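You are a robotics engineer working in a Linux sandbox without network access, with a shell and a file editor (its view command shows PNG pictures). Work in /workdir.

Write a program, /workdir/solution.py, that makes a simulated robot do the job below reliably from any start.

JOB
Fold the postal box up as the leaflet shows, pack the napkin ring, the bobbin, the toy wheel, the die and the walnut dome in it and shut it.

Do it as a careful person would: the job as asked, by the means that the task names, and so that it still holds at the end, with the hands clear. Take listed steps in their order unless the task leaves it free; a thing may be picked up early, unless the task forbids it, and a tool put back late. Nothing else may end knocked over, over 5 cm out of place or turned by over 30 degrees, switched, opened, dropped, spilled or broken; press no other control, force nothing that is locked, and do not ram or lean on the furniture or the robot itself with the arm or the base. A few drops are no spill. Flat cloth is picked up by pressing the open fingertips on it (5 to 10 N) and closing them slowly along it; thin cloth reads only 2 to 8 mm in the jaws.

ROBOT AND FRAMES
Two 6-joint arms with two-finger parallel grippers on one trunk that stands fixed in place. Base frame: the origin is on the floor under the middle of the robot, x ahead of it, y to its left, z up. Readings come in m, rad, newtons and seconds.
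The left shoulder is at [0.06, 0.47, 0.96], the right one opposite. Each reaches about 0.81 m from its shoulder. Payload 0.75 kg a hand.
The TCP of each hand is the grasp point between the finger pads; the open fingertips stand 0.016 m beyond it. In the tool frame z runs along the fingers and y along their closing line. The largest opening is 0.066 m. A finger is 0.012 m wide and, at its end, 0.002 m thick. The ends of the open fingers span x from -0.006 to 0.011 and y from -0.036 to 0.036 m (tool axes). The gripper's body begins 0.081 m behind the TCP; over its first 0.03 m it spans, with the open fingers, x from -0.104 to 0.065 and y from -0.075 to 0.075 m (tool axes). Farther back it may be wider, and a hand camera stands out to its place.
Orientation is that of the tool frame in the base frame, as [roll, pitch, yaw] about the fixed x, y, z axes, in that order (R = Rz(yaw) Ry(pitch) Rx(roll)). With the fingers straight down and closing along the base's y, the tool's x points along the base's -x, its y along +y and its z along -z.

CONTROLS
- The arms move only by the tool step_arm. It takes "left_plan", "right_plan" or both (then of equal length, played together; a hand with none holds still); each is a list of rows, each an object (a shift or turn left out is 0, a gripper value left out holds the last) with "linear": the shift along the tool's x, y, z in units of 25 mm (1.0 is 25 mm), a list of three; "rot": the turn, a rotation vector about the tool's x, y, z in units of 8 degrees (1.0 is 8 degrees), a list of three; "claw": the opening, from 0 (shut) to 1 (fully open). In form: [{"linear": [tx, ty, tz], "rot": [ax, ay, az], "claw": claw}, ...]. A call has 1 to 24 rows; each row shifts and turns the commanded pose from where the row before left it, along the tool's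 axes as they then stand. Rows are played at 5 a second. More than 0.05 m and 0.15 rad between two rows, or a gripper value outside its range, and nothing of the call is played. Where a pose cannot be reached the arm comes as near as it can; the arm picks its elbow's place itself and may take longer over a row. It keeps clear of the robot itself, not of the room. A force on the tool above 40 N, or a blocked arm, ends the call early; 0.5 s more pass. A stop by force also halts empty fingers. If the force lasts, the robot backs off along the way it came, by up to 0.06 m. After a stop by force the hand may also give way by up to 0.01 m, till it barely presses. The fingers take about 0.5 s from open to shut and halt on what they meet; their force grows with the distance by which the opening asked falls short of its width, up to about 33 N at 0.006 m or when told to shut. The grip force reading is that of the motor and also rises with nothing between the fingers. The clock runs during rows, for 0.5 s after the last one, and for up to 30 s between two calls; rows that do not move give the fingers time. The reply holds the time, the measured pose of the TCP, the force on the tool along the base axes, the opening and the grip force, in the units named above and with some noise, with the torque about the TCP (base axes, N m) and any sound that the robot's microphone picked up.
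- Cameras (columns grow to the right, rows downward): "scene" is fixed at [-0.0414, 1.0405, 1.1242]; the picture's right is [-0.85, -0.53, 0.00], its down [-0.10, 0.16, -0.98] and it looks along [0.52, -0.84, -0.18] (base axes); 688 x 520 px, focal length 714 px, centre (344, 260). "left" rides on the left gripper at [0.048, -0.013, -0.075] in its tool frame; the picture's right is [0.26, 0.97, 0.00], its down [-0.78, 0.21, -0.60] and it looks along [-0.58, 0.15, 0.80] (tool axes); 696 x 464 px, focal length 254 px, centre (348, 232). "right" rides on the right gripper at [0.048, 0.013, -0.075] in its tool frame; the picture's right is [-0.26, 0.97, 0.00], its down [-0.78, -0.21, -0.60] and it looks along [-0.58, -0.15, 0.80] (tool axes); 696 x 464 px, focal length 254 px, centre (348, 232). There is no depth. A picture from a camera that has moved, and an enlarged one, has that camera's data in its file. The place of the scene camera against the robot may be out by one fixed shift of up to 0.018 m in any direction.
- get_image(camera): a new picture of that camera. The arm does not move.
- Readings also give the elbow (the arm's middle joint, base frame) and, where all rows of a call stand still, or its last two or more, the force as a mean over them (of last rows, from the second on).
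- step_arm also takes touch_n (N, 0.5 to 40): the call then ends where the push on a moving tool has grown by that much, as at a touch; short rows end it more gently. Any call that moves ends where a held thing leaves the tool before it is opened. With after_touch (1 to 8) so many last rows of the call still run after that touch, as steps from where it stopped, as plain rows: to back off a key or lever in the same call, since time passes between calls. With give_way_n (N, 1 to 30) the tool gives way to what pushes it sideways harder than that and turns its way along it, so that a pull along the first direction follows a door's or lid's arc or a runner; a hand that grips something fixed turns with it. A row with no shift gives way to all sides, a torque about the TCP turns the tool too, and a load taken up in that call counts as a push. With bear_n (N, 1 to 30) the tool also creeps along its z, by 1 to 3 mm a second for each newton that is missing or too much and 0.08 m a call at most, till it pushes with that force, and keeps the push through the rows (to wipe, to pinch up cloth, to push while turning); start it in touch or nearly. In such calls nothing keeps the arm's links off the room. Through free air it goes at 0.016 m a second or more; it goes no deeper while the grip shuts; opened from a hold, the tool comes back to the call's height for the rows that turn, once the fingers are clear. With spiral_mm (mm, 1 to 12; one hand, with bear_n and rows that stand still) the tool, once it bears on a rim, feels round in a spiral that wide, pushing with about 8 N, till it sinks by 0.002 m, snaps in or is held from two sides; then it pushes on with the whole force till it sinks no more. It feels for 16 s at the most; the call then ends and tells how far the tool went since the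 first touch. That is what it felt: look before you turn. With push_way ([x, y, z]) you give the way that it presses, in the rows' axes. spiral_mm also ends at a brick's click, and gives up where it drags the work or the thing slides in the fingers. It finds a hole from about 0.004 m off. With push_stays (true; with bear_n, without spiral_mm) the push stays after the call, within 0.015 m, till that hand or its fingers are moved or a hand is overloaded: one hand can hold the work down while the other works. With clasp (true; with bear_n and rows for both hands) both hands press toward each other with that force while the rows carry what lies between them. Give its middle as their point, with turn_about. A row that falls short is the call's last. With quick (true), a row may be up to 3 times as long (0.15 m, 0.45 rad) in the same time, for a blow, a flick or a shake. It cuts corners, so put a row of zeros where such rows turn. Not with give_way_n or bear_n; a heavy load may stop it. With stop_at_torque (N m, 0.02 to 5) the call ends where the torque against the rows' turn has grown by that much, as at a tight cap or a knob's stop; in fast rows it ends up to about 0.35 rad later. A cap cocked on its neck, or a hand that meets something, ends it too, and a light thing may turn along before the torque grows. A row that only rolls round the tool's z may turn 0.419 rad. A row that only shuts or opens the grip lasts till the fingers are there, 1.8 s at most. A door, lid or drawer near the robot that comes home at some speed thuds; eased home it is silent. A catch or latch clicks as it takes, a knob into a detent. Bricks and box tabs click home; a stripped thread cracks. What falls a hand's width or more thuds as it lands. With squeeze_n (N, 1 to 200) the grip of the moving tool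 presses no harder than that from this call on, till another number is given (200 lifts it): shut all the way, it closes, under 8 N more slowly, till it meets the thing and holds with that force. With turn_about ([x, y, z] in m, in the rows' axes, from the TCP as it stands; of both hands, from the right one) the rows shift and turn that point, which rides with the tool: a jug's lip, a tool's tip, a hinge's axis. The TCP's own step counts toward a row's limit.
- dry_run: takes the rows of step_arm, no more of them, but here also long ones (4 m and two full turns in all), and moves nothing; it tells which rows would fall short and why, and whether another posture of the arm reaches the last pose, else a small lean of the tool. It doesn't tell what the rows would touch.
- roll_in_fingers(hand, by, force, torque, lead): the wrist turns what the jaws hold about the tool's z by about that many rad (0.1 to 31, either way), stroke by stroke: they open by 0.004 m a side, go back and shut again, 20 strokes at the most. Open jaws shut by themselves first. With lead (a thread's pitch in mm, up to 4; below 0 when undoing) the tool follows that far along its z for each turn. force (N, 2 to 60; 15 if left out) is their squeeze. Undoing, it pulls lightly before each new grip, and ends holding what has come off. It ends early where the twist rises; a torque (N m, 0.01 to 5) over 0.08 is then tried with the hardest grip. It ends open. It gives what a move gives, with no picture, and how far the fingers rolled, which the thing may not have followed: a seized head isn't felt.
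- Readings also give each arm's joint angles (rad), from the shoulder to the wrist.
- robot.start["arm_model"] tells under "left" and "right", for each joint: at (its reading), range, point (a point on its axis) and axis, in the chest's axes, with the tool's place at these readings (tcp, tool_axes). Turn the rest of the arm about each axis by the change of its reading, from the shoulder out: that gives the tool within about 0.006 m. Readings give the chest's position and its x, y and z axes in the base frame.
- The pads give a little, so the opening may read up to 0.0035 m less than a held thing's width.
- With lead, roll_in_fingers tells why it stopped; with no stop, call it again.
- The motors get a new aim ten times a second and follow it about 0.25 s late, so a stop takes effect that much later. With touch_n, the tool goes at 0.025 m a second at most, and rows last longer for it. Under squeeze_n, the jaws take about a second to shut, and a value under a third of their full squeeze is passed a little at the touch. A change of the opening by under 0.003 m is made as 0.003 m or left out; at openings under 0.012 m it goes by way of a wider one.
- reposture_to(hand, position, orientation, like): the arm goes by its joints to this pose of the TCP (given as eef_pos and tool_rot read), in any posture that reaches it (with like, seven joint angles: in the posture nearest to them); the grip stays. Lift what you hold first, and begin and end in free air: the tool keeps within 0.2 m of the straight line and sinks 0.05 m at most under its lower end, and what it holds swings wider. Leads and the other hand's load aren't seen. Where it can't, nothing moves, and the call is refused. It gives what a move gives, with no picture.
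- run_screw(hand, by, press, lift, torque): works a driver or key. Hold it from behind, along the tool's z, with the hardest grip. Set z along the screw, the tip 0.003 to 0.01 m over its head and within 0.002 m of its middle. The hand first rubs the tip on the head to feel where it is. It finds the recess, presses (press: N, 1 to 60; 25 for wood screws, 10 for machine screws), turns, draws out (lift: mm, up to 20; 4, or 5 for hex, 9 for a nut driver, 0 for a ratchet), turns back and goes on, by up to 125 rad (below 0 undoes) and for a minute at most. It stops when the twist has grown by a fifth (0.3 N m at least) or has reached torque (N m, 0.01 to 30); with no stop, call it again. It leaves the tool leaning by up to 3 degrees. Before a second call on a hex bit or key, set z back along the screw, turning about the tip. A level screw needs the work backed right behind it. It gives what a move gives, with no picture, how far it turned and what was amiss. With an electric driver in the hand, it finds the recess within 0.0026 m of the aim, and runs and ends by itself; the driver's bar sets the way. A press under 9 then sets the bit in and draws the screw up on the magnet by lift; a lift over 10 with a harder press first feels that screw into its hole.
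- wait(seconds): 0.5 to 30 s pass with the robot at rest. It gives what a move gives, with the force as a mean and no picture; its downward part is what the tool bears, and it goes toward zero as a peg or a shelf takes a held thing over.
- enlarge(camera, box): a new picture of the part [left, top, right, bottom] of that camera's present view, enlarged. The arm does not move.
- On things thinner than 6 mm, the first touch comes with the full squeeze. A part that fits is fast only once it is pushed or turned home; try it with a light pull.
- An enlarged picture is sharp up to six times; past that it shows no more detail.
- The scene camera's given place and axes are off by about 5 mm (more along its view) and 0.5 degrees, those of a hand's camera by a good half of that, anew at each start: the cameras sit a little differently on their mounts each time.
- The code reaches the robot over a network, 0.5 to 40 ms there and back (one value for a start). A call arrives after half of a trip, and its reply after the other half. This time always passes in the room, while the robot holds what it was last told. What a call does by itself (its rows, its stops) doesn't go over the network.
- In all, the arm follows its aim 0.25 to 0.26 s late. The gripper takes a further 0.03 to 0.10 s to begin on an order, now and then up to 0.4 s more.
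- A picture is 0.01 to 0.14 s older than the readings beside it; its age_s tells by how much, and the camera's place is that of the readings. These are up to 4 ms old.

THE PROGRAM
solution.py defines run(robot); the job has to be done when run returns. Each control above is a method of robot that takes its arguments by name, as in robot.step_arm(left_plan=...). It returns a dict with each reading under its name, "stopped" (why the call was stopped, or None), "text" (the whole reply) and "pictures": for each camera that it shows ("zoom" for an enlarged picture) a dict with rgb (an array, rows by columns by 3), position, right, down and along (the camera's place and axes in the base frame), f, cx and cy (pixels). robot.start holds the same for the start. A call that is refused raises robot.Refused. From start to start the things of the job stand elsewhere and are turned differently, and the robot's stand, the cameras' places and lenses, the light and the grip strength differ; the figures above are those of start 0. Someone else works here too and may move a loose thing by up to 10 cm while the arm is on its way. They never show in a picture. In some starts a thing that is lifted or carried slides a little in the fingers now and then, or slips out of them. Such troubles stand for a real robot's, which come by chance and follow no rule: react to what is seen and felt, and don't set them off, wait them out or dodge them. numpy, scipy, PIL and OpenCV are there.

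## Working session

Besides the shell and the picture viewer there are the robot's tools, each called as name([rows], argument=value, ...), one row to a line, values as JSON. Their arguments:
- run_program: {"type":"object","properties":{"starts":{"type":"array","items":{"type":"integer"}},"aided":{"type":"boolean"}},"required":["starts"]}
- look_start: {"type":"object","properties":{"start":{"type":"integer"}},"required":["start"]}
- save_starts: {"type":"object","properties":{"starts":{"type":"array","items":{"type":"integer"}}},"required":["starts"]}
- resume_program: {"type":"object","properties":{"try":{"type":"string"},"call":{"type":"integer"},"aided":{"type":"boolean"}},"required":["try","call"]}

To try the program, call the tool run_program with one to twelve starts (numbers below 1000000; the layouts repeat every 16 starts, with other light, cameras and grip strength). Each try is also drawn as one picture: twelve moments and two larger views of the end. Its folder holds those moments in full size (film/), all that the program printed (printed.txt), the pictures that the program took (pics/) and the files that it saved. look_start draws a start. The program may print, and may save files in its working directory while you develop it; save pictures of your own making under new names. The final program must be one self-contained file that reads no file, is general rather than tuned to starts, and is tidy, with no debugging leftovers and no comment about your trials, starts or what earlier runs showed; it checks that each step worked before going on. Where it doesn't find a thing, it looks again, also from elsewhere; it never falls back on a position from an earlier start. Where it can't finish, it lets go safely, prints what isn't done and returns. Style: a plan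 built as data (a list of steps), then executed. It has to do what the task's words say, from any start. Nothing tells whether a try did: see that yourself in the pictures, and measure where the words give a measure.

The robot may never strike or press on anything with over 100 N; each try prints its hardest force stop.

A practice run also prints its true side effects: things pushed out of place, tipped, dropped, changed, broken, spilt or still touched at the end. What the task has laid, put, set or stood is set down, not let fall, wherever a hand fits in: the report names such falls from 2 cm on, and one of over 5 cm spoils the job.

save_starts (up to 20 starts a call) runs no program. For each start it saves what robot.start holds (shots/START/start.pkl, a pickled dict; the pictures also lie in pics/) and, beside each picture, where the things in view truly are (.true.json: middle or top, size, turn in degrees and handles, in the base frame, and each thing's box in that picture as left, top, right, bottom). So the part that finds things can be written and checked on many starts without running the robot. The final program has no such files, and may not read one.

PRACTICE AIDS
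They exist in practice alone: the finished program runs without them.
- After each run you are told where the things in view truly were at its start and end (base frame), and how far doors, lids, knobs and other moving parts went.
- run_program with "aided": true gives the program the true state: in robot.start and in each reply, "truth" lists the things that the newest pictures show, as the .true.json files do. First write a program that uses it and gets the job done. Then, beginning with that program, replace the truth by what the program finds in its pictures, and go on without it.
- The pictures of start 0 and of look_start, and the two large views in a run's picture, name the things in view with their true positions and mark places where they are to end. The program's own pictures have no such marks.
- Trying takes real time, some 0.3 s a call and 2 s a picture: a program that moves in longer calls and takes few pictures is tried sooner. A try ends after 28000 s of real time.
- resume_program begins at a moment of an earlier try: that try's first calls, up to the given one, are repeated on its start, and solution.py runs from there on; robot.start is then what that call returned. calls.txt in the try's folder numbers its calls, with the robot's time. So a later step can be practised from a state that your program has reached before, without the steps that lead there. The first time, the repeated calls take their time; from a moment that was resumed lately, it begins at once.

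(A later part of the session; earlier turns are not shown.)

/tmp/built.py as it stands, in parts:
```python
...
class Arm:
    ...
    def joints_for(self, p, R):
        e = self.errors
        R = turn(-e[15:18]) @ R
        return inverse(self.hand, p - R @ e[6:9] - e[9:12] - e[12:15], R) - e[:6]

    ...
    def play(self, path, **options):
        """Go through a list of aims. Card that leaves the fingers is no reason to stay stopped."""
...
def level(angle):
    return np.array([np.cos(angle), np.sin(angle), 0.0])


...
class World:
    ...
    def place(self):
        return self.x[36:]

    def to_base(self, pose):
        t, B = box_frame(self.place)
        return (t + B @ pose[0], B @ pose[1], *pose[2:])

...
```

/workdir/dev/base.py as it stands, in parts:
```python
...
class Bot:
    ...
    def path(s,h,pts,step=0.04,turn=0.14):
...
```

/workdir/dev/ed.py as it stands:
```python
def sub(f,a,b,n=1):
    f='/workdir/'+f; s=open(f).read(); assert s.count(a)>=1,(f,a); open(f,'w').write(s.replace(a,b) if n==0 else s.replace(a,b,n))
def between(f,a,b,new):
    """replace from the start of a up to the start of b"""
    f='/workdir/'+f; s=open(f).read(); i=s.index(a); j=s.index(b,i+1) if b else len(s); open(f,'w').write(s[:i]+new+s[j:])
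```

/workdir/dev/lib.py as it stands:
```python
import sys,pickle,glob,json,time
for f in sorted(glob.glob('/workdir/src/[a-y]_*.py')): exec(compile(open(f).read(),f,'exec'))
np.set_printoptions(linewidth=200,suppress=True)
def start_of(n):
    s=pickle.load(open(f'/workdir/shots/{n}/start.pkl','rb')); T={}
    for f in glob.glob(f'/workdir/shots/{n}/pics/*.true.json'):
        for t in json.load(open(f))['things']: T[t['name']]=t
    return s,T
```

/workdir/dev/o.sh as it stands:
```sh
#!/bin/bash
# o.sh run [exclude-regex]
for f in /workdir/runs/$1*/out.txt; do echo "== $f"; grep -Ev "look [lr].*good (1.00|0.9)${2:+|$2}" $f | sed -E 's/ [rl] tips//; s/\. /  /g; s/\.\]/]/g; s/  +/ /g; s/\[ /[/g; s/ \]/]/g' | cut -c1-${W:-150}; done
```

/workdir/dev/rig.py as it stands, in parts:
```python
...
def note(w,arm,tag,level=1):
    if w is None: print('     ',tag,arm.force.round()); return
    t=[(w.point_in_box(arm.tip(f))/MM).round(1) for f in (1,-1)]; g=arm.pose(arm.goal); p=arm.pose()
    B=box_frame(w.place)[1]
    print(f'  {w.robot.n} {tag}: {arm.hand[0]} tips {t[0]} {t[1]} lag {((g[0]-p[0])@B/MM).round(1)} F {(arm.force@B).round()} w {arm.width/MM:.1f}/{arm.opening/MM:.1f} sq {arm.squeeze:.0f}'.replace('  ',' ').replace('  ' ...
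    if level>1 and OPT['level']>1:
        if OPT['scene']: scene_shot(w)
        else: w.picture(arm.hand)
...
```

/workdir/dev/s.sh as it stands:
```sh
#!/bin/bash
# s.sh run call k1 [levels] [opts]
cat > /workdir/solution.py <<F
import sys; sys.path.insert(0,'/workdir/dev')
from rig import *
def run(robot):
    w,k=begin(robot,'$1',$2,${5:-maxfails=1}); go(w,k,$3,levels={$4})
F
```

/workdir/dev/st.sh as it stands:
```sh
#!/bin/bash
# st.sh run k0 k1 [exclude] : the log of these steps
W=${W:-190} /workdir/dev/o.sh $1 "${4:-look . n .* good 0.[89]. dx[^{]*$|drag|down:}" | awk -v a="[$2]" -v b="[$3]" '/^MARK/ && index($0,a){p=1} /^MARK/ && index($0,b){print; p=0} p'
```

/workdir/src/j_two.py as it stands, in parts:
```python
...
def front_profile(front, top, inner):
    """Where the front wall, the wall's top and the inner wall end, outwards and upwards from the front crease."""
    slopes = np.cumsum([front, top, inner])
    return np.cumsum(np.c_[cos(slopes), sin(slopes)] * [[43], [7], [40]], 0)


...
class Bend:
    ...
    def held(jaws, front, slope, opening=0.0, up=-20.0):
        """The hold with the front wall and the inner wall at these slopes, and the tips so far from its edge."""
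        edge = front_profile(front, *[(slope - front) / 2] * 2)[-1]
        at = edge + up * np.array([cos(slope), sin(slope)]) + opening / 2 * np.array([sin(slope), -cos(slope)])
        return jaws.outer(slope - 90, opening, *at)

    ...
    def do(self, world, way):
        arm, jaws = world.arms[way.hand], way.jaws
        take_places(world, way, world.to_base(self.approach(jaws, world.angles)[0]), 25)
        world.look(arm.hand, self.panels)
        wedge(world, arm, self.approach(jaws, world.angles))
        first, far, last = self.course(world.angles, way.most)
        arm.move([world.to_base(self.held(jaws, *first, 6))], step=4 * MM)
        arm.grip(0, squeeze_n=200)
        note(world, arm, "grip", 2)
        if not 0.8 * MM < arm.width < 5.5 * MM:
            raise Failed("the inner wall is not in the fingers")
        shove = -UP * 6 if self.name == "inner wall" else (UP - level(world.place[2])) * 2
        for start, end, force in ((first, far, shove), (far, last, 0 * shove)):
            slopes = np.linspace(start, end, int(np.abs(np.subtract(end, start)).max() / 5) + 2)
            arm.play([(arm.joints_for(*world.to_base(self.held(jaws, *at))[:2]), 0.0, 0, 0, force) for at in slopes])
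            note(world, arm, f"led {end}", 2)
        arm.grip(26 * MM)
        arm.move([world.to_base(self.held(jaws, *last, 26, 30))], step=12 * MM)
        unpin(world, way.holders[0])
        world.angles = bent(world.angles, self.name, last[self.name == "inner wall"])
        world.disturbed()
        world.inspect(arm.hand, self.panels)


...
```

```bash
cd /workdir; for s in 1 3 5 6; do echo "=== $s"; dev/st.sh 099_start$s 10 15 'zzzz' | grep -E "MARK|wall top|inner wall|SOUND" | grep -v route | sed -E "s/(right|left) (front ear|back ear|side): -?[0-9]+,? ?//g; s/box: \([^)]*\)//" | cut -c1-130 | head -24; done
```

```text
=== 1
MARK 350 693s 551s [10] fold the inner wall to 16 degrees
 T 372 {inner wall: 13, wall top: 3}
 T 392 {inner wall: 27, wall top: 4, }
MARK 394 778s 602s [11] bend the inner wall to 40 degrees
 T 413 {inner wall: 26}
 doubt 10.8 432 look l n 306 good 0.89 dx [-1 -1 0.2] err [1.6 1.4] -0.0 {'front wall': (-1, None), 'wall top': (26, None), 'inner
MARK 432 847s 650s [12] fold the inner wall to 74 degrees
 T 437 {inner wall: 46, wall top: 6, front wall: 1}
 T 453 {inner wall: 64, front wall: 0, }
 T 467 {inner wall: 63, }
 T 469 {wall top: 5}
 T 484 {inner wall: 85, wall top: 9}
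MARK 484 937s 704s [13] bend the front wall to 13 degrees
 496 look l n 56 good 0.89 dx [-0.5 -0.1 0.1] err [2.4 3.5] 0.5 {'front wall': (0, 0), 'wall top': (43, 9), 'inner wall': (51, 85)
 T 509 {wall top: 8}
MARK 509 982s 731s [14] lock the front wall
 T 539 {inner wall: 130, front wall: 91, wall top: 34, }
 SOUND 552 heard: click, click
 T 561 {wall top: 79, inner wall: 100, front wall: 89, }
MARK 561 1059s 787s [15] fold the right lid wing to 50 degrees
=== 3
MARK 407 833s 674s [10] fold the inner wall to 16 degrees
 T 429 {wall top: 12, }
 T 432 {inner wall: 2}
 T 449 {inner wall: 5, wall top: 15, }
MARK 449 912s 723s [11] bend the inner wall to 40 degrees
 T 487 {inner wall: 32, wall top: 21}
MARK 487 982s 772s [12] fold the inner wall to 74 degrees
 T 507 {inner wall: 53, wall top: 23, }
MARK 507 1020s 792s [13] bend the front wall to 13 degrees
 518 look l n 106 good 0.86 dx [-0.4 -0.4 0.2] err [2.2 -3.7] 0.3 {'front wall': (1, 0), 'wall top': (33, 23), 'inner wall': (43, 
 T 530 {wall top: 24}
MARK 530 1060s 820s [14] lock the front wall
 T 563 {wall top: 44, inner wall: 122, front wall: 90, }
 SOUND 574 heard: click, click
 T 583 {wall top: 83, inner wall: 96, front wall: 89, }
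MARK 583 1139s 875s [15] fold the right lid wing to 50 degrees
=== 5
MARK 444 904s 693s [10] fold the inner wall to 16 degrees
 T 480 {wall top: 6, }
 T 503 {wall top: 12, inner wall: 3, }
MARK 503 1015s 760s [11] bend the inner wall to 40 degrees
MARK 552 1106s 817s [12] fold the inner wall to 74 degrees
 T 558 {inner wall: 32, wall top: 16, front wall: 1}
 T 573 {inner wall: 58, front wall: 0, wall top: 17, }
 576 look r n 65 good 0.82 dx [0.2 0.2 0.1] err [5.1 -1.4] -0.0 {'wall top': (35, 17), 'inner wall': (40, 58)}
MARK 576 1157s 843s [13] bend the front wall to 13 degrees
 590 look l n 73 good 0.89 dx [-0.3 -0 0] err [5 -0.8] 0.0 {'front wall': (0, 0), 'wall top': (34, 17), 'inner wall': (40, 58)}
 T 603 {inner wall: 59}
MARK 603 1210s 875s [14] lock the front wall
 T 638 {inner wall: 126, wall top: 38, front wall: 90, }
 SOUND 648 heard: click, click
 T 656 {wall top: 83, inner wall: 96, front wall: 89, }
MARK 656 1291s 931s [15] fold the right lid wing to 50 degrees
=== 6
MARK 342 683s 544s [10] fold the inner wall to 16 degrees
 T 364 {inner wall: 2, wall top: 15}
MARK 364 728s 570s [11] bend the inner wall to 40 degrees
 T 384 {inner wall: 3}
 T 402 {inner wall: 13, left lid wing: 0, wall top: 40}
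MARK 402 801s 618s [12] fold the inner wall to 74 degrees
 T 422 {inner wall: 15, wall top: 59}
 doubt 8.3 422 look l n 281 good 0.87 dx [1.1 -1.5 0.2] err [-0.9 -1.6] 0.2 {'wall top': (35, 59), 'inner wall': (38, 15)}
 T 436 {inner wall: 14, }
 T 441 {wall top: 58}
 T 456 {inner wall: 15, wall top: 83, }
MARK 456 900s 676s [13] bend the front wall to 13 degrees
 T 481 {inner wall: 14, wall top: 84}
MARK 481 944s 703s [14] lock the front wall
 T 516 {wall top: 94, inner wall: 65, front wall: 88, }
 T 537 {inner wall: 39, wall top: 76, front wall: 51, }
 T 570 {wall top: 88, inner wall: 74, front wall: 88, }
 T 593 {inner wall: 44, wall top: 72, front wall: 52, }
 T 627 {wall top: 86, inner wall: 76, front wall: 88, }
 T 649 {inner wall: 44, wall top: 72, front wall: 52, }
 T 682 {wall top: 87, inner wall: 76, front wall: 88, }
 T 704 {inner wall: 45, wall top: 70, front wall: 52, }
```

```bash
cd /workdir; cat src/i_fold.py; sed -n 1,95p src/b_card.py
```

```text
# ---------------------------------------------------------------- folding a panel with one hand
# One fingertip pins the card beside the crease while the other takes the panel's edge up and over.
# Figures here are in mm and degrees.

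LEVERS = {"side": 43, "wing": 35, "flap": 34, "inner wall": 43.5}


def sin(degrees):
    return np.sin(degrees * DEG)


def cos(degrees):
    return np.cos(degrees * DEG)


def bend(angles, name):
    """How far a panel is folded. The inner wall's two creases count as one."""
    return (angles[name] + (name == "inner wall") * angles["wall top"]) / DEG


def bent(angles, name, degrees):
    if name == "inner wall":
        return {**angles, name: degrees * DEG / 2, "wall top": degrees * DEG / 2}
    return {**angles, name: degrees * DEG}


def springs_back(name, peak):
    """The angle that a panel comes to rest at after being folded so far."""
    return 0.585 * (peak - (28 if name == "inner wall" else 14)) + 3


def jaw_gap(length, angle, pin, tilt):
    """The opening at which the outer finger touches the panel, the inner tip being so far from the crease."""
    along, normal = np.array([cos(angle), sin(angle)]), np.array([sin(angle), -cos(angle)])
    pts = np.r_[np.linspace(0, length, 200)[:, None] * along + 1.5 * normal, [length * along - 1.5 * normal]]
    across, up = ((pts - (-pin, 1.5)) @ [[cos(tilt), -sin(tilt)], [sin(tilt), cos(tilt)]]).T
    return np.max((across - np.tan(5.5 * DEG) * up)[up >= 0], initial=0)


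def following(length, pin, start, first_tilt, tilt):
    """The panel's angle while its edge keeps its place on the tilting finger."""
    up = length * sin(start - first_tilt) + pin * (sin(tilt) - sin(first_tilt))
    return tilt + np.arcsin(np.clip(up / length, -1, 1)) / DEG


def prying(length, pin, start, first_tilt, most):
    """The tilts that lift the edge till closing the fingers can take over."""
    tilts = [first_tilt]
    while tilts[-1] < most and (len(tilts) < 3 or following(length, pin, start, first_tilt, tilts[-1]) - tilts[-1] < 38):
        tilts.append(min(most, tilts[-1] + min(1 + 0.25 * (tilts[-1] - first_tilt), 3)))
    return tilts[1:]


def rolling(length, pin, tilt, angle, end, most):
    """Pairs of tilt and panel angle that roll the panel over, so that the outer tip at last keeps its place on it."""
    def on_arc(a):
        return np.arctan2(lever * sin(a), pin + lever * cos(a)) / DEG

    lever = np.clip(pin * sin(most), 0.6 * length, 0.77 * length)
    top = min(most, on_arc(np.arange(90, 180)).max())
    angles = np.linspace(angle, end, int(max((top - tilt) / 3.5, (end - angle) / 7)) + 2)[1:]
    ramp = tilt + (top - tilt) * np.minimum((angles - angle) / max(min(end, top + 70) - angle, 25), 1)
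    return np.column_stack([np.where(angles > 125, np.minimum(ramp, on_arc(angles)), ramp), angles])


class Jaws:
    """Poses of a hand that closes across a crease. Places are given outwards and upwards from the crease."""

    def __init__(self, name, angles, along, flip, lean):
        two = name == "inner wall"
        at, self.out, self.up, self.axis = crease("wall top" if two else name, angles)
        self.at = at + (self.axis * along + self.out * 3.5 * two) * MM
        self.flip, self.lean = flip, lean

    def inner(self, tilt, opening, out, up=None):
        T = turn(self.axis * tilt * DEG)
        R = axes(T @ -self.up, self.flip * (T @ self.out)) @ turn(Y_ * self.lean * DEG)
        up = (1.5 + max(0, 2 * sin(tilt)) if up is None else up) + 4.8 * abs(sin(self.lean))
        return self.at + (self.out * out + self.up * up) * MM - R @ (TIP - Y_ * self.flip * opening * MM / 2), R, opening * MM

    def outer(self, tilt, opening, out, up=-1.5):
        return self.inner(tilt, opening, out - opening * cos(tilt), up - opening * sin(tilt))

    def landed(self, world, arm):
        """The same jaws at the place along the crease where the hand has come down."""
        jaws = copy(self)
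        jaws.at = self.at + self.axis * ((world.point_in_box(arm.tip()) - self.at) @ self.axis)
        return jaws

    def tip(self, world, arm, finger):
        """Where the inner (-1) or outer (1) fingertip is."""
        at = (world.point_in_box(arm.tip(finger * self.flip)) - self.at) / MM
        return at @ self.out, at @ self.up - 4.8 * abs(sin(self.lean))


class Fold:
    """One stroke, repeated if need be, that leaves a panel resting at no less than an angle."""

    tries = 5

    def __init__(self, name, least, aim, exact=False):
        self.name, self.least, self.aim, self.exact = name, least, aim, exact
        self.length = next(length for kind, length in LEVERS.items() if kind in name)
        self.what = f"fold the {name} to {least} degrees"
        self.panels = ["wall top"] * (name == "inner wall") + [name]
        self.stiff = exact and "side" in name                   # its ears meet the flat walls, so it needs a long lever
        self.extra = 0.0                                        # what the last stroke fell short by
        self.squeeze = 17 + (43 - min(self.length, 43)) / 4     # too little drops the edge, too much slides the card

    def done(self, world):
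        return bend(world.angles, self.name) >= self.least

    def result(self, angles):
        return self.left_at(angles, self.aim)

    def left_at(self, angles, degrees):
        """The card's angles after a stroke. The flat walls bend a side's ears back as it goes over."""
        ears = {NAMES[k]: -13 * DEG for k in CARRIED[self.name][1:] if self.stiff}
        return bent({**angles, **ears}, self.name, max(degrees, bend(angles, self.name)))

    def reach(self, start):
        """Where the outer tip passes the edge and comes down, the opening, the first tilt and the stroke's last angle."""
        passing = self.length * cos(start) + 4 + 2 * sin(start)
        out = passing - 4 * self.stiff
        opening = 66 if self.stiff else min(66, out + self.length + 2)
        end = 150 if self.stiff else 180 if opening - out > 0.85 * self.length else 135
        if self.exact:
            end = min(end, (self.aim + self.extra - springs_back(self.name, 0)) / 0.585 + 4)
        return passing, out, opening, -np.arcsin(3 / opening) / DEG, end

    def ways(self, angles):
        start = bend(angles, self.name)
        passing, out, opening, first, end = self.reach(start)
        pin, ways = opening - out, []
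        others = panel_solids(angles, 8 * MM, [NAMES[k] for k in CARRIED[self.name]])
        near = panel_solids(angles, 3 * MM, [NAMES[k] for k in CARRIED[self.name]] + ["wall top"])
        tilts = (44, 39, 34) if start < 50 else (40, 35, 30) if self.stiff else (35, 30)
        places = (0,) if "wall" in self.name else (0, 25, -25)
        for most, along, flip, lean in product(tilts, places, (1, -1), (0, 10, -10, 20, -20, 30, -30)):
            jaws = Jaws(self.name, angles, along, flip, lean)
            last = min(end, most + 90)
            poses = [jaws.outer(first, opening, passing, 60), jaws.outer(first, opening, out),
                     jaws.inner(most * 0.6, opening - 10, -pin), jaws.inner(most, jaw_gap(self.length, last, pin, most), -pin)]
            cost = (abs(lean) / 40) ** 2 + abs(along) / 250 + (tilts[0] - most) / 35
            way = Way(poses, cost, [jaws.at, jaws.at - jaws.out * pin * MM], jaws=jaws, most=most)
            if way.room(others, near) > 0:
                ways.append(way)
        return ways

    def do(self, world, way):
        arm, jaws, length = world.arms[way.hand], way.jaws, self.length
        passing, out, opening, tilt, end = self.reach(bend(world.angles, self.name))
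        world.travel(arm.hand, world.to_base(jaws.outer(tilt, opening, passing, 60)))
        world.look(arm.hand, self.panels)
        start = angle = bend(world.angles, self.name)
        if self.done(world):
            return
        passing, out, opening, tilt, end = self.reach(start)
        landing = world.to_base((jaws.at + jaws.out * out * MM, np.eye(3)))[0]
        under = 4 * (start < 10 and distance(landing, [world.table]) > 14 * MM)     # beyond the table's edge
        tilt -= np.arcsin(under / opening) / DEG
        finger = -jaws.flip * (1 if under else 0.4)
        pose = world.to_base(jaws.outer(tilt, opening, out, -1.5 - under))
        arm.move([world.to_base(jaws.outer(tilt, opening, passing, 30)), raised(pose, 12 * MM)], free=True)
        arm.settle(*raised(pose, 9 * MM)[:2], tries=1)
        arm.move([pose], step=3 * MM, rest=0)
        arm.bear(pose, 11, finger, (1,))
        jaws, opening = jaws.landed(world, arm), arm.width / MM
        pin = -jaws.tip(world, arm, -1)[0]
        note(world, arm, "touch")
        pose, arm.opening = world.to_base(jaws.inner(tilt, opening, -pin)), arm.width
        if start - tilt < 38:
            pose = world.to_base(jaws.inner(tilt, min(opening - 3.1, jaw_gap(length, start, pin, tilt) + 1), -pin))
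            arm.press([pose], 11, finger, squeeze_n=8)
            arm.boost = min(arm.boost, 3)
        arm.bear(pose, 26 if start - tilt < 38 else 20, finger, (0.8, 1))
        note(world, arm, "down")
        pin = -jaws.tip(world, arm, -1)[0]
        inner = -pin
        if start - tilt < 38:
            tilt, angle, pin, inner = self.pry(world, arm, jaws, start, tilt, pin, way.most)
        if angle - tilt > 33:
            tilt, angle = self.roll(world, arm, jaws, tilt, angle, pin, inner, end, way.most)
        opening, inner = min(66, arm.width / MM + 8), jaws.tip(world, arm, -1)[0]
        arm.opening = arm.width + MM
        arm.press([world.to_base(jaws.inner(tilt, opening, inner))], 12, -jaws.flip)
        arm.move([world.to_base(jaws.inner(tilt, opening, inner, 10)), world.to_base(jaws.inner(0, 66, inner, 60))],
                 step=10 * MM, spin=5 * DEG)
        world.angles = self.left_at(world.angles, springs_back(self.name, angle))
        world.disturbed()
        was = world.to_base((jaws.at, np.eye(3)))[0]
        world.inspect(arm.hand, self.panels)
        if angle < 45:
            self.squeeze += 3 if (world.point_in_box(was) - jaws.at) @ jaws.out < 3 * MM else -2
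        if start > 50:
            self.extra = np.clip(self.extra + self.aim - bend(world.angles, self.name), 0, 12)

    def pry(self, world, arm, jaws, start, first, pin, most):
        """Pinch the edge lightly and tilt the hand about the inner tip."""
        def gap(t):
            return jaw_gap(self.length, following(self.length, pin, start, first, t), pin, t)

        squeeze, tilt = self.squeeze - 0.3 * (start - first), first
        arm.grip((gap(first) - 10) * MM, squeeze_n=squeeze)
        for _ in range(3):
            if arm.squeeze < 0.6 * squeeze:
                arm.grip(arm.opening)
        inner, inwards = jaws.tip(world, arm, -1)[0], -box_frame(world.place)[1] @ jaws.out
        pin += np.clip(arm.width / MM - gap(first) + 1.5, -8, 0)
        tilts = prying(self.length, pin, start, first, most)
        for part in np.array_split(tilts, max(1, len(tilts) // 3)):
            off = arm.width / MM - gap(tilt)
            shut = min(arm.opening, (gap(part[-1]) + off - 6) * MM)
            shut = arm.opening if arm.opening - shut < 0.1 * MM else min(shut, arm.opening - 3.1 * MM)
            arm.play([(arm.joints_for(*world.to_base(jaws.inner(t, gap(t) + off, inner))[:2]), shut, 28, -jaws.flip,
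                       inwards * np.interp(t - first, (0, 3, 8, 28), (0, 6, 6, 4))) for t in part],
                     squeeze_n=max(4, squeeze - 0.5 * max(0, part.mean() - 8)))
            arm.adapt(28)
            tilt = part[-1]
            note(world, arm, f"pry {tilt:.0f} {gap(tilt) + off:.1f}", 2)
            if arm.width / MM - gap(tilt) - off < -4:
                break
        return tilt, following(self.length, pin, start, first, tilt), pin, inner

    def roll(self, world, arm, jaws, tilt, angle, pin, inner, end, most):
        """Close the fingers to take the panel over, then let it come back slowly."""
        def at(t, a, tight=1.5):
            gap = min(66, jaw_gap(self.length, a, pin, t))
            return *world.to_base(jaws.inner(t, gap - tight / 2, inner))[:2], max(gap - tight, 0) * MM

        angles = np.arange(angle, max(end, angle + 1))
        angle = angles[np.argmin([abs(jaw_gap(self.length, a, pin, tilt) - arm.width / MM) for a in angles])]
        arm.opening, path, passed = arm.width, rolling(self.length, pin, tilt, angle, max(end, angle + 1), most), []
        for part in np.array_split(path, (len(path) + 3) // 4):
            arm.press([at(*step) for step in part], 21, -jaws.flip, squeeze_n=12, spin=5 * DEG)
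            passed += list(part)
            note(world, arm, f"roll {part[-1][0]:.0f} {part[-1][1]:.0f} {arm.opening / MM:.1f}", 2)
            if arm.width - arm.opening > 5 * MM:
                break
        peak, arm.opening = passed[-1][1], arm.width
        if self.stiff and peak > 140:
            peak = self.crush(world, arm, jaws, passed[-1][0])
        loose = max(max(t for t, _ in passed) + 35, springs_back(self.name, peak) + 8)
        back = [step for step in passed[::-1] if step[1] > loose][1::2]
        back.append((back[-1][0] if back else passed[-1][0], min(loose, peak)))
        arm.press([at(*step, 0) for step in back], 15, -jaws.flip, spin=6 * DEG, step=8 * MM)
        return back[-1][0], peak

    def crush(self, world, arm, jaws, tilt):
        """Bear on the panel with the outer fingertip alone. Gives the angle that it goes to."""
        out, up = jaws.tip(world, arm, 1)
        pose = world.to_base(jaws.outer(tilt - 12, arm.width / MM, out - 1.5, up - 3))
        arm.boost = 0.0
        for force in (20, 25 + self.extra / 3, 28 + self.extra / 3, 28 + self.extra / 3):
            if arm.force[2] < 28:
                arm.press([pose], force, jaws.flip, squeeze_n=22, spin=6.5 * DEG)
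                arm.boost = min(arm.boost, 3)
                note(world, arm, "crush")
        out, up = jaws.tip(world, arm, 1)
        return np.arctan2(up - 3, out) / DEG


# ---------------------------------------------------------------- the blank
# Box frame: origin in the middle of the base, x towards the front wall, y towards the right side.

def make_panels():
    panels = {}

    def add(name, parent, hinge, out, outline):
        out, poly = np.array([*out, 0.0]), np.array(outline, float) * MM
        panels[name] = dict(parent=parent, at=np.array([*hinge, 0]) * MM, out=out, axis=cross(out, UP), poly=poly,
                            slab=np.array([(*corner, z) for corner in poly for z in (-HALF, HALF)]))

    def both(half):
        return half + [(u, -v) for u, v in half[::-1]]

    def one(half, s):
        return [(u, s * v) for u, v in half]

    add("base", None, (0, 0), (1, 0), both([(86.7, 81.5), (-86.6, 81.5)]))
    for s, side in ((1, "right"), (-1, "left")):
        add(f"{side} side", "base", (0, s * 81.5), (0, s),
            one([(83, 81.5), (83, 124.5), (-83, 124.5), (-83, 81.5)], s))
        add(f"{side} front ear", f"{side} side", (83.2, s * 103.5), (1, 0),
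            one([(83, 84.7), (138.4, 84.7), (138.4, 112.1), (118, 122.4), (83, 122.4)], s))
        add(f"{side} back ear", f"{side} side", (-83.2, s * 103.5), (-1, 0),
            one([(-83, 84.7), (-132.3, 84.7), (-132.3, 112.4), (-112.7, 122.5), (-83, 122.5)], s))
    add("front wall", "base", (86.7, 0), (1, 0), both([(86.7, 81.5), (92, 82.7), (129.5, 82.7)]))
    add("wall top", "front wall", (129.5, 0), (1, 0), both([(129.5, 78.8), (136.5, 78.7)]))
    add("inner wall", "wall top", (136.5, 0), (1, 0),
        both([(136.5, 78.6), (176.4, 75.8), (176.4, 62), (179.4, 60), (179.4, 29), (176.4, 27)]))
    add("back wall", "base", (-86.6, 0), (-1, 0), both([(-86.6, 81.6), (-129.7, 81.6)]))
    add("lid", "back wall", (-129.7, 0), (-1, 0), both([(-129.7, 77.5), (-292.4, 77.5)]))
    for s, side in ((1, "right"), (-1, "left")):
        add(f"{side} lid wing", "lid", (-211, s * 77), (0, s),
            one([(-134.6, 77.5), (-136.1, 84.2), (-140.7, 91.2), (-148, 97.6), (-158.1, 104.6), (-173, 112),
                 (-270.9, 112), (-285.1, 77.5)], s))
    add("lid flap", "lid", (-292.4, 0), (-1, 0), both([(-292.4, 72.7), (-326.4, 59.9)]))
    return panels


PANELS = make_panels()
NAMES = list(PANELS)


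def carried_by(name):
    """Indices of the panels that move when this one turns."""
    out = [NAMES.index(name)]
    for other, panel in PANELS.items():
        if panel["parent"] == name:
            out += carried_by(other)
    return out


def make_edge_points(step=3.5 * MM):
    """Points on the panels' outlines in the flat blank, with their outward normals and panel indices."""
    rows = []
    for k, panel in enumerate(PANELS.values()):
        poly, ahead = panel["poly"], np.roll(panel["poly"], -1, 0)
        sense = np.sign((poly[:, 0] * ahead[:, 1] - poly[:, 1] * ahead[:, 0]).sum())
        for a, b in zip(poly, ahead):
            length = np.linalg.norm(b - a)
            t, n = (b - a) / length, round((length - 2 * MM) / step)
            for j in range(n):
                u, v = a + t * (MM + (length - 2 * MM) * (j + 0.5) / n)
                rows.append((u, v, 0, t[1] * sense, -t[0] * sense, 0, k))
    rows = np.array(rows)
    return rows[:, :3], rows[:, 3:6], rows[:, 6].astype(int)


CARRIED = {name: carried_by(name) for name in NAMES}
EDGE_AT, EDGE_OUT, EDGE_PANEL = make_edge_points()


def panel_frames(angles):
    """For each panel, the (R, t) that takes a point of the flat blank to the box frame."""
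    frames = {"base": (np.eye(3), np.zeros(3))}
    for name, panel in list(PANELS.items())[1:]:
        R0, t0 = frames[panel["parent"]]
        R = turn(panel["axis"] * angles.get(name, 0.0))
        frames[name] = (R0 @ R, t0 + R0 @ (panel["at"] - R @ panel["at"]))
    return frames


def crease(name, angles):
    """A panel's crease in the box frame: middle, direction of the unfolded panel, its inner normal, axis."""
    panel = PANELS[name]
    R, t = panel_frames(angles)[panel["parent"]]
    return R @ panel["at"] + t, R @ panel["out"], R[:, 2], R @ panel["axis"]


def edge_points(angles, which=slice(None)):
    """Points on the panels' outlines in the box frame, with the outlines' outward normals and the panels' normals."""
    Rs, ts = (np.array(part)[EDGE_PANEL[which]] for part in zip(*panel_frames(angles).values()))
    return np.einsum("nij,nj->ni", Rs, EDGE_AT[which]) + ts, np.einsum("nij,nj->ni", Rs, EDGE_OUT[which]), Rs[:, :, 2]
```

```bash
cd /workdir; python - <<'E'
import sys; sys.path.insert(0,'/workdir/dev')
from ed import *
f='src/j_two.py'
sub(f,'edge = front_profile(front, *[(slope - front) / 2] * 2)[-1]','edge = front_profile(front, 10, slope - front - 10)[-1]')
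sub(f,'shove = -UP * 6 if','shove = level(world.place[2]) * 4 - UP * 16 if')
sub(f,'''            arm.play([(arm.joints_for(*world.to_base(self.held(jaws, *at))[:2]), 0.0, 0, 0, force) for at in slopes])
''','''            for part in np.array_split(slopes,3):
                arm.play([(arm.joints_for(*world.to_base(self.held(jaws, *at))[:2]), 0.0, 0, 0, force) for at in part])
                note(world, arm, f"led {part[-1].round()}", 2)
''')
sub(f,'''            note(world, arm, f"led {end}", 2)
''','')
E
dev/s.sh 099_start4 392 13 '11:2' 'maxfails=1'
```

```text
(no output)
```

resume_program(try="099_start4", call=392, aided=true)

```text
start 4: the program ran to its end; ended at 922 s after 68 calls; force stops 0; side effects: none; picture: runs/100_start4/film.png
truly, at the start (base frame, m): postal box middle [0.295, -0.21, 0.741], turned 130.0 degrees; napkin ring middle [0.428, 0.033, 0.754], turned -147.0 degrees; postal box inside top [0.294, -0.211, 0.743], turned 130.0 degrees; bobbin middle [0.492, 0.074, 0.756], turned -161.0 degrees; toy wheel middle [0.491, -0.021, 0.75], turned -155.0 degrees; die middle [0.563, -0.118, 0.755], turned -114.0 degrees; walnut dome middle [0.592, -0.06, 0.754], turned -144.0 degrees; leaflet middle [0.407, -0.428, 0.873], turned -133.0 degrees; postal box left side middle [0.361, -0.289, 0.741], turned to 0.0 degrees (shut 90.0, open 0.0); postal box left front ear middle [0.446, -0.218, 0.741], turned to -0.0 degrees (shut 90.0, open 0.0); postal box left back ear middle [0.279, -0.358, 0.742], turned to 0.0 degrees (shut 90.0, open 0.0); postal box right front ear middle [0.313, -0.06, 0.741], turned to -0.0 degrees (shut 90.0, open 0.0); postal box front wall middle [0.378, -0.14, 0.741], turned to 0.0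 degrees (shut 90.0, open 0.0); postal box wall top middle [0.397, -0.124, 0.741], turned to 0.0 degrees (shut 90.0, open 0.0); postal box inner wall middle [0.416, -0.109, 0.741], turned to 0.0 degrees (shut 90.0, open 0.0); postal box back wall middle [0.212, -0.28, 0.741], turned to -0.0 degrees (shut 90.0, open 0.0)
truly, at the end (base frame, m): postal box middle [0.36, -0.065, 0.742], turned 134.0 degrees; napkin ring middle [0.631, -0.154, 0.754], turned -177.0 degrees; postal box inside top [0.358, -0.066, 0.743], turned 134.0 degrees; bobbin middle [0.558, -0.193, 0.756], turned 109.0 degrees; toy wheel middle [0.236, -0.404, 0.75], turned 53.0 degrees; die middle [0.563, -0.118, 0.755], turned -114.0 degrees; walnut dome middle [0.592, -0.06, 0.754], turned -144.0 degrees; postal box inner wall middle [0.46, 0.033, 0.765], turned to 56.4 degrees (shut 90.0, open 0.0); postal box wall top middle [0.455, 0.028, 0.743], turned to 20.4 degrees (shut 90.0, open 0.0); postal box front wall middle [0.437, 0.01, 0.742], turned to 0.0 degrees (shut 90.0, open 0.0); postal box right front ear middle [0.381, 0.033, 0.764], turned to 88.5 degrees (shut 90.0, open 0.0); postal box left front ear middle [0.458, -0.047, 0.764], turned to 90.3 degrees (shut 90.0, open 0.0); postal box right side middle [0.302, -0.006, 0.763], turned to 86.9 degrees (shut 90.0, open 0.0); brass corner pin middle [0.552, 0.344, 0.788], turned -135.0 degrees; postal box left side middle [0.417, -0.124, 0.763], turned to 86.9 degrees (shut 90.0, open 0.0); walnut bay lid middle [0.656, 0.288, 0.756], turned -135.0 degrees
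truly, parts that move: postal box left side turns from 90 (shut) to 0 (open) degrees: 0 at the start, 0 to 153.1 on the way, 86.9 at the end; postal box left front ear turns from 90 (shut) to 0 (open) degrees: -0 at the start, -44.5 to 172 on the way, 90.3 at the end; postal box left back ear turns from 90 (shut) to 0 (open) degrees: 0 at the start, -44.9 to 172 on the way, 88.9 at the end; postal box right front ear turns from 90 (shut) to 0 (open) degrees: -0 at the start, -43.2 to 172 on the way, 88.5 at the end; postal box front wall turns from 90 (shut) to 0 (open) degrees: 0 at the start, -1.2 to 2.6 on the way, 0 at the end; postal box wall top turns from 90 (shut) to 0 (open) degrees: 0 at the start, -0.3 to 43.5 on the way, 20.4 at the end; postal box inner wall turns from 90 (shut) to 0 (open) degrees: 0 at the start, -1.3 to 109.6 on the way, 56.4 at the end; postal box back wall turns from 90 (shut) to 0 (open) degrees: -0 at the start, -4.3 to 0.4 on the way, 0.2 at the end
```

```bash
cd /workdir; dev/st.sh 100 11 13 'look . n .* good 0.[89]. dx[^{]*$|drag|down:|pry|roll|touch|route'; dev/st.sh 099_start5 28 30 'look . n .* good 0.[89]. dx[^{]*$|drag|down:' | cut -c1-170 | head -60
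```

```text
MARK 392 0s 0s [11] bend the inner wall to 40 degrees
 T 397 {left side: 87}
 T 406 {left back ear: 89, left front ear: 90, right back ear: 86, right front ear: 88, wall top: 17, box: (0.36, -0.068, 44.0, 0)}
 416 pin: [-58.7 -0.6 0.5] [-62.5 -0.6 0.5] lag [0.5 0.5 1] F [-5 -2 24] w 3.8/4.0 sq 0
 420 wedged: [163.4 2.6 1.7] [138 2.5 27.3] lag [-1 -2.5 1.5] F [1 -8 -4] w 36.1/36.0 sq 0
 423 grip: [149.6 2.4 16.4] [148.2 2.4 17.7] lag [1.8 -2.4 0.5] F [1 -4 -1] w 1.9/0.0 sq 26
 T 424 {inner wall: 10, wall top: 32, front wall: 2}
 425 led [0 68]: [146.9 5.9 18.6] [144.3 5.8 19.6] lag [-1.7 -5.7 2.9] F [-4 -11 6] w 2.7/0.0 sq 26
 T 426 {inner wall: 28, wall top: 35, front wall: 0, box: (0.36, -0.065, 45.0, 0)}
 427 led [0 97]: [137.7 6.5 20.6] [135.5 6.5 20.3] lag [-2.5 -6.2 2.7] F [-3 3 14] w 2.3/0.0 sq 26
 T 428 {inner wall: 68, wall top: 26}
 429 led [0 120]: [129.8 6 17.5] [128.1 6.1 16.6] lag [-2.6 -5.7 3.5] F [-4 2 16] w 1.9/0.0 sq 26
 T 430 {inner wall: 100, wall top: 19}
 431 led [0 101]: [135.3 4.8 20.3] [133.4 4.8 19.9] lag [-1.4 -4.6 2.9] F [0 -6 -1] w 1.9/0.0 sq 26
 T 432 {inner wall: 76, wall top: 25}
 433 led [0 76]: [143.4 3.9 19.6] [141.5 3.9 20.1] lag [-1.1 -3.7 2.9] F [-0 7 3] w 1.9/0.0 sq 26
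 T 434 {inner wall: 55, wall top: 21}
 435 led [0 57]: [148.8 3.9 17] [147.2 3.9 18] lag [-0.4 -3.8 2.5] F [-1 8 1] w 1.9/0.0 sq 26
 T 436 {inner wall: 40, wall top: 17}
MARK 441 885s 74s [12] fold the inner wall to 74 degrees
 T 460 {inner wall: 56, wall top: 20}
MARK 460 922s 97s [13] end
MARK 959 1890s 1270s [28] shut the lid
 route from [0.215 0.365] 54 -> here right cost 0.36 score 0.63 {'figures': (1, 28, 32)} 
 T 964 {walnut dome: (0.399, -0.066, 0.757, 0)}
 969 pin: [85.6 -7.9 44.7] [85.6 -7.9 44.7] lag [-2.5 7.6 2.4] F [-1 -19 30] w 0.0/4.0 sq 0
 T 970 {front wall: 90}
 973 swing [73 8]: [-125.7 1.1 169.6] [-125.7 -5.1 166.4] lag [2 3.2 4.1] F [-4 2 0] w 7.0/6.0 sq 0
 974 swing [88 48]: [-40.6 0.4 93.8] [-40.7 -5.6 90.7] lag [1 3.7 1.3] F [1 -2 5] w 6.7/6.0 sq 0
 976 level: [-32.1 1.4 65.6] [-32.1 -4.5 62.5] lag [2 2.6 3.4] F [-5 2 3] w 6.7/6.0 sq 0
 T 978 {lid: 73, back wall: 91, left back ear: 90, right back ear: 90, right lid wing: 87, box: (0.406, -0.101, 55.0, 0), napkin ring: (0.411, -0.151, 0.757, 0), bobbin: 
 980 on lid: [97.3 -6.5 92.5] [46.1 -6.6 97.9] lag [2.3 6.2 -8.7] F [-3 -8 -0] w 51.5/52.0 sq 0
 988 braced: [-91.8 0.5 28.6] [-137.6 9.8 1.4] lag [-0 -0.2 -0.9] F [-1 1 22] w 54.0/56.0 sq 0
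 989 tuck 13: [82.3 -6.8 89.5] [31.1 -6.6 94.8] lag [1.9 6.3 -10.4] F [4 7 0] w 51.5/52.0 sq 0
 990 tuck 5: [71.6 -4.9 86.4] [19.9 -4.7 91.7] lag [5.3 4.5 -9.7] F [6 6 2] w 52.0/52.0 sq 2
 991 tuck -2: [63.5 -3.8 85.1] [11.8 -3.4 90.8] lag [6.5 3.3 -10.6] F [8 6 2] w 52.0/52.0 sq 1
 992 tuck -5: [62.6 -3.8 84.3] [10.7 -3.7 89.7] lag [4.8 3.4 -10.5] F [9 5 3] w 52.2/52.0 sq 2
 995 tucked: [62.3 -4 83] [10.1 -3.9 88.5] lag [5.2 3.7 -9.3] F [7 0 4] w 52.5/52.0 sq 3
 1000 entered: [67 -0.8 57] [16.3 -0.5 69.7] lag [3.1 0.5 -5.3] F [6 -1 1] w 52.2/52.0 sq 3
 1001 clear: [81.6 -7.7 78.8] [15.9 -7.4 73.5] lag [3.6 7.2 -9.1] F [4 8 1] w 66.0/66.0 sq 0
 1006 home: [85.8 -4.5 60.3] [20.1 -4.7 54] lag [1.3 4.3 -4.7] F [1 1 6] w 66.0/66.0 sq 0
 1008 off: [82.3 -11.1 86.6] [16.6 -10.7 80.6] lag [3.5 6.2 -6.6] F [-0 1 -3] w 66.0/66.0 sq 0
 T 1011 {lid: 52, back wall: 52, left lid wing: 101, right back ear: 88, lid flap: 56, left back ear: 88}
 doubt 3.9 1011 look l n 236 good 0.85 dx [-0.7 2.1 0.5] err [5.2 -1.7] 0.2 {'back wall': (52, 52), 'lid': (52, 52)}
 route from [0.217 0.364] 55 -> here right cost 0.07 score 1.01 {'figures': (-1, 15, 32)} 
 T 1017 {wall top: 82, front wall: 89}
 1022 pin: [83.6 27.7 44.3] [82.1 26.9 44.7] lag [0.2 7.3 1] F [-3 -14 34] w 1.8/4.0 sq 0
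 T 1023 {wall top: 85, front wall: 90}
 1023 look r n 168 good 0.80 dx [0.3 3.4 -0] err [5.2 1.6] 0.1 {'back wall': (52, None), 'lid': (52, 52)}
 1025 swing [70 57]: [-53.6 -3.6 114.6] [-53.6 2.7 116.3] lag [0.9 1.1 -5] F [-15 1 12] w 6.5/6.0 sq 0
 STOP 1026 stopped in row 4 (right hand): the force on the tool passed its limit at 43 N (the readings are from after the stop); th
Trying to shut the lid: a move of the right arm was stopped in row 4 (right hand): the force on the tool passed its limit at 43 N (the readings are from after the stop); 
 T 1038 {lid flap: 57, lid: 53, left lid wing: 102, wall top: 89, box: (0.414, -0.095, 58.0, 0), napkin ring: (0.421, -0.145, 0.757, 0), bobbin: (0.41, -0.099, 0.759, 0),
 doubt 3.9 1038 look r n 314 good 0.81 dx [2.5 9.8 0.5] err [6 0.6] 0.4 {'back wall': (52, 52), 'lid': (52, 53)}
 route from [0.228 0.365] 58 -> here right cost 0.17 score 1.15 {'figures': (1, 15, 32)} 
 T 1043 {inner wall: 90, front wall: 89}
 1048 pin: [84.8 37.3 44.1] [80.5 34.9 45.1] lag [0.5 -1 0.9] F [-1 3 22] w 5.0/4.0 sq 0
 T 1049 {front wall: 91, lid: 52}
 1051 swing [70 58]: [-54.5 3.3 114.3] [-54.5 -1.3 113.1] lag [1.8 -0.4 -5.2] F [-12 2 9] w 4.7/6.0 sq 0
 STOP 1052 stopped in row 4 (right hand): the force on the tool passed its limit at 40 N (the readings are from after the stop); th
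Trying to shut the lid: a move of the right arm was stopped in row 4 (right hand): the force on the tool passed its limit at 40 N (the readings are from after the stop); 
 T 1062 {lid flap: 56, right side: 90, back wall: 51, left back ear: 89, box: (0.43, -0.086, 60.0, 0), napkin ring: (0.439, -0.137, 0.757, 0), bobbin: (0.426, -0.091, 0.7
 doubt 3.4 1062 look r n 406 good 0.89 dx [-11.9 14.1 0.4] err [5 -0.3] 0.5 {'back wall': (52, 51), 'lid': (52, 52)}
 route from [0.244 0.37] 61 -> here right cost 0.22 score 1.03 {'figures': (-1, 15, 32)} 
 T 1068 {front wall: 89}
 1074 pin: [85.9 35.3 43.9] [83.3 33.8 44.6] lag [-1.4 0.5 1.3] F [-0 -2 24] w 3.0/4.0 sq 0
 1075 look r n 179 good 0.83 dx [9.3 2.6 0.1] err [-1.6 -10.1] -0.4 {'back wall': (71, None), 'lid': (33, 52)}
 1077 swing [88 43]: [-38 -5 113.4] [-38 -0.8 114.5] lag [-0.8 3.5 -10.4] F [-12 2 16] w 4.3/6.0 sq 0
 1078 swing [88 48]: [-33.7 -4.8 112.7] [-33.7 -0.9 113.7] lag [-5.5 3.4 -19.4] F [-5 1 20] w 4.0/6.0 sq 0
 1080 level: [-24.7 -5.9 82.5] [-24.7 -1.5 83.6] lag [-4.9 4.1 -15.3] F [-10 1 17] w 4.5/6.0 sq 0
 T 1084 {lid flap: 81, lid: 60, back wall: 73, left back ear: 115, right back ear: 133, left side: 91, right side: 89, box: (0.446, -0.059, 63.0, 0), napkin ring: (0.457,
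Trying to shut the lid: the box has moved.
 T 1095 {right lid wing: 84, lid flap: 69, lid: 53, right back ear: 88, back wall: 53}
 doubt 3.1 1095 look l n 271 good 0.86 dx [-7.3 1.1 -0.4] err [2.7 -2] 0.5 {'back wall': (58, 53), 'lid': (47, 53)}
 route from [0.274 0.361] 63 -> here right cost 0.22 score 0.91 {'figures': (-1, 15, 32)} 
 1107 pin: [84.9 35 43.6] [82.4 35 44.1] lag [-0.5 -0 1.6] F [-1 -4 29] w 2.5/4.0 sq 0
 T 1108 {front wall: 90}
 1108 look r n 166 good 0.86 dx [0.3 -0.1 0.2] err [3.9 -0.1] 0.1 {'back wall': (57, None), 'lid': (49, 53)}
 1110 swing [70 53]: [-54.7 -2.2 117.9] [-54.7 3.9 119.6] lag [0.8 -0.2 0.2] F [-5 1 2] w 6.3/6.0 sq 0
 STOP 1111 stopped in row 4 (right hand): the force on the tool passed its limit at 40 N (the readings are from after the stop); th
Trying to shut the lid: a move of the right arm was stopped in row 4 (right hand): the force on the tool passed its limit at 40 N (the readings are from after the stop); 
 T 1123 {left back ear: 89, box: (0.464, -0.05, 69.0, 0), napkin ring: (0.48, -0.099, 0.757, 0), bobbin: (0.461, -0.053, 0.759, 0), toy wheel: (0.419, -0.064, 0.753, 0), 
```

```bash
cd /workdir; python - <<'E'
import sys; sys.path.insert(0,'/workdir/dev')
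from ed import *
f='src/j_two.py'
sub(f,'''            for part in np.array_split(slopes,3):
                arm.play([(arm.joints_for(*world.to_base(self.held(jaws, *at))[:2]), 0.0, 0, 0, force) for at in part])
                note(world, arm, f"led {part[-1].round()}", 2)
''','''            arm.play([(arm.joints_for(*world.to_base(self.held(jaws, *at))[:2]), 0.0, 0, 0, force) for at in slopes])
            note(world, arm, f"led {end}", 2)
''')
E
cat dev/lg.py; python dev/lg.py 099_start5 880 990 l | cut -c1-200
```

```text
import sys,pickle,glob; sys.path.insert(0,'/workdir/dev')
from lib import *
L=pickle.load(open(glob.glob(f'/workdir/runs/{sys.argv[1]}*/log.pkl')[0],'rb')); a,b=map(int,sys.argv[2:4])
np.set_printoptions(linewidth=200,suppress=True)
for e in L:
    if a<=e['n']<=b and (len(sys.argv)<5 or e['h'][0]==sys.argv[4]):
        h=e['h']; q=np.array(e['r'][h+'_joint angles'])[JOINTS]
        print(e['n'],h[0],e['by'][:6],e['rows'],'q',q.round(2),'miss',((e['goal']-q)*1e3).round().astype(int),'aim-q',((e['aim']-q)*1e3).round().astype(int),'s',e['sense'].round().astype(int),'b',(e['bias']*1e3).round().astype(int)[:3],'F',np.round(e['r'][h+'_force']).astype(int))
962 l swing 19 q [0.75 0.92 0.8  0.41 1.14 0.46] miss [ -7 -51  82  25 -33 -25] aim-q [ -5 -42  96   2 -42 -20] s [ 1  1 -1  1 -1  1] b [  0 -11  21] F [-7  7 -1]
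963 l swing 4 q [0.79 0.99 0.73 0.42 1.12 0.5 ] miss [ -6 -60 102  35 -46 -34] aim-q [ -4 -51 116  12 -54 -28] s [ 1  1 -1  1 -1  1] b [  0 -11  21] F [-6  7  0]
965 l move 6 q [0.79 1.03 0.81 0.48 1.   0.41] miss [ -3 -24  64   9 -21  -7] aim-q [ -1 -39 116  11 -54 -30] s [ 1  1  1  1 -1 -1] b [  0 -35  45] F [ 1 -2  1]
966 l move 2 q [0.78 1.03 0.82 0.49 0.98 0.4 ] miss [ -1 -19  55   1  -1   0] aim-q [  1 -44 107   9 -49 -25] s [ 1  1  1  1 -1 -1] b [  0 -45  45] F [ 0 -1  0]
967 l move 2 q [0.78 1.03 0.82 0.49 0.97 0.39] miss [  0 -17  57   2  -8   1] aim-q [  2 -42 109  10 -57 -22] s [ 1  1  1  1 -1 -1] b [  0 -45  45] F [-4  4  1]
968 l press 1 q [0.78 1.05 0.82 0.49 0.96 0.38] miss [  0 -29  50   9   4   6] aim-q [  2 -35 105   1 -42 -18] s [ 1  0  0  1 -1 -1] b [  0 -45  45] F [-1 -1  4]
969 l press 2 q [0.78 1.05 0.83 0.51 0.96 0.39] miss [  7 -29  40 -12   3  -3] aim-q [  9  25 163 -27 -39 -24] s [ 1  0  0  1 -1 -1] b [  0 -45  45] F [ 15 -12  30]
975 l move 10 q [0.67 0.77 1.09 0.52 1.02 0.28] miss [  5 -10  30 -10  18  14] aim-q [  3 -75  82  -2 -31  -9] s [-1 -1  1  1 -1 -1] b [  0 -45  45] F [ 6 -5 -1]
977 l swing 16 q [ 1.02  0.81  0.9  -0.24  0.9   0.41] miss [ 10  -3  34 -25  18  45] aim-q [ 12 -28  72 -23 -32  28] s [ 1  1 -1 -1 -1  1] b [  0 -45  45] F [-4  7 -1]
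979 l move 5 q [ 1.01  0.81  1.   -0.27  0.82  0.46] miss [  3  -9  35 -13  -1  25] aim-q [  1 -74  87 -26 -36  32] s [-1 -1  1 -1 -1  1] b [  0 -45  45] F [ 4 -8 -1]
980 l move 9 q [ 0.97  0.81  1.11 -0.18  0.68  0.43] miss [ -3  -3  27   9   2 -12] aim-q [ -5 -68  79  -8 -34   5] s [-1 -1  1  1 -1 -1] b [  0 -45  45] F [ 4 -7  0]
989 l trace 4 q [ 1.    0.84  1.07 -0.2   0.7   0.46] miss [ 0 -2 29  2 -5  3] aim-q [  6 -23  68 -18 -31  28] s [ 1  1 -1 -1  1  1] b [  0 -45  45] F [-3  8  0]
990 l trace 3 q [ 1.02  0.85  1.05 -0.21  0.71  0.48] miss [-6  0 25  6 -2 -6] aim-q [ 13 -21  70  -6 -31  20] s [ 1  1 -1 -1  1  1] b [  0 -45  45] F [-2  8  2]
```

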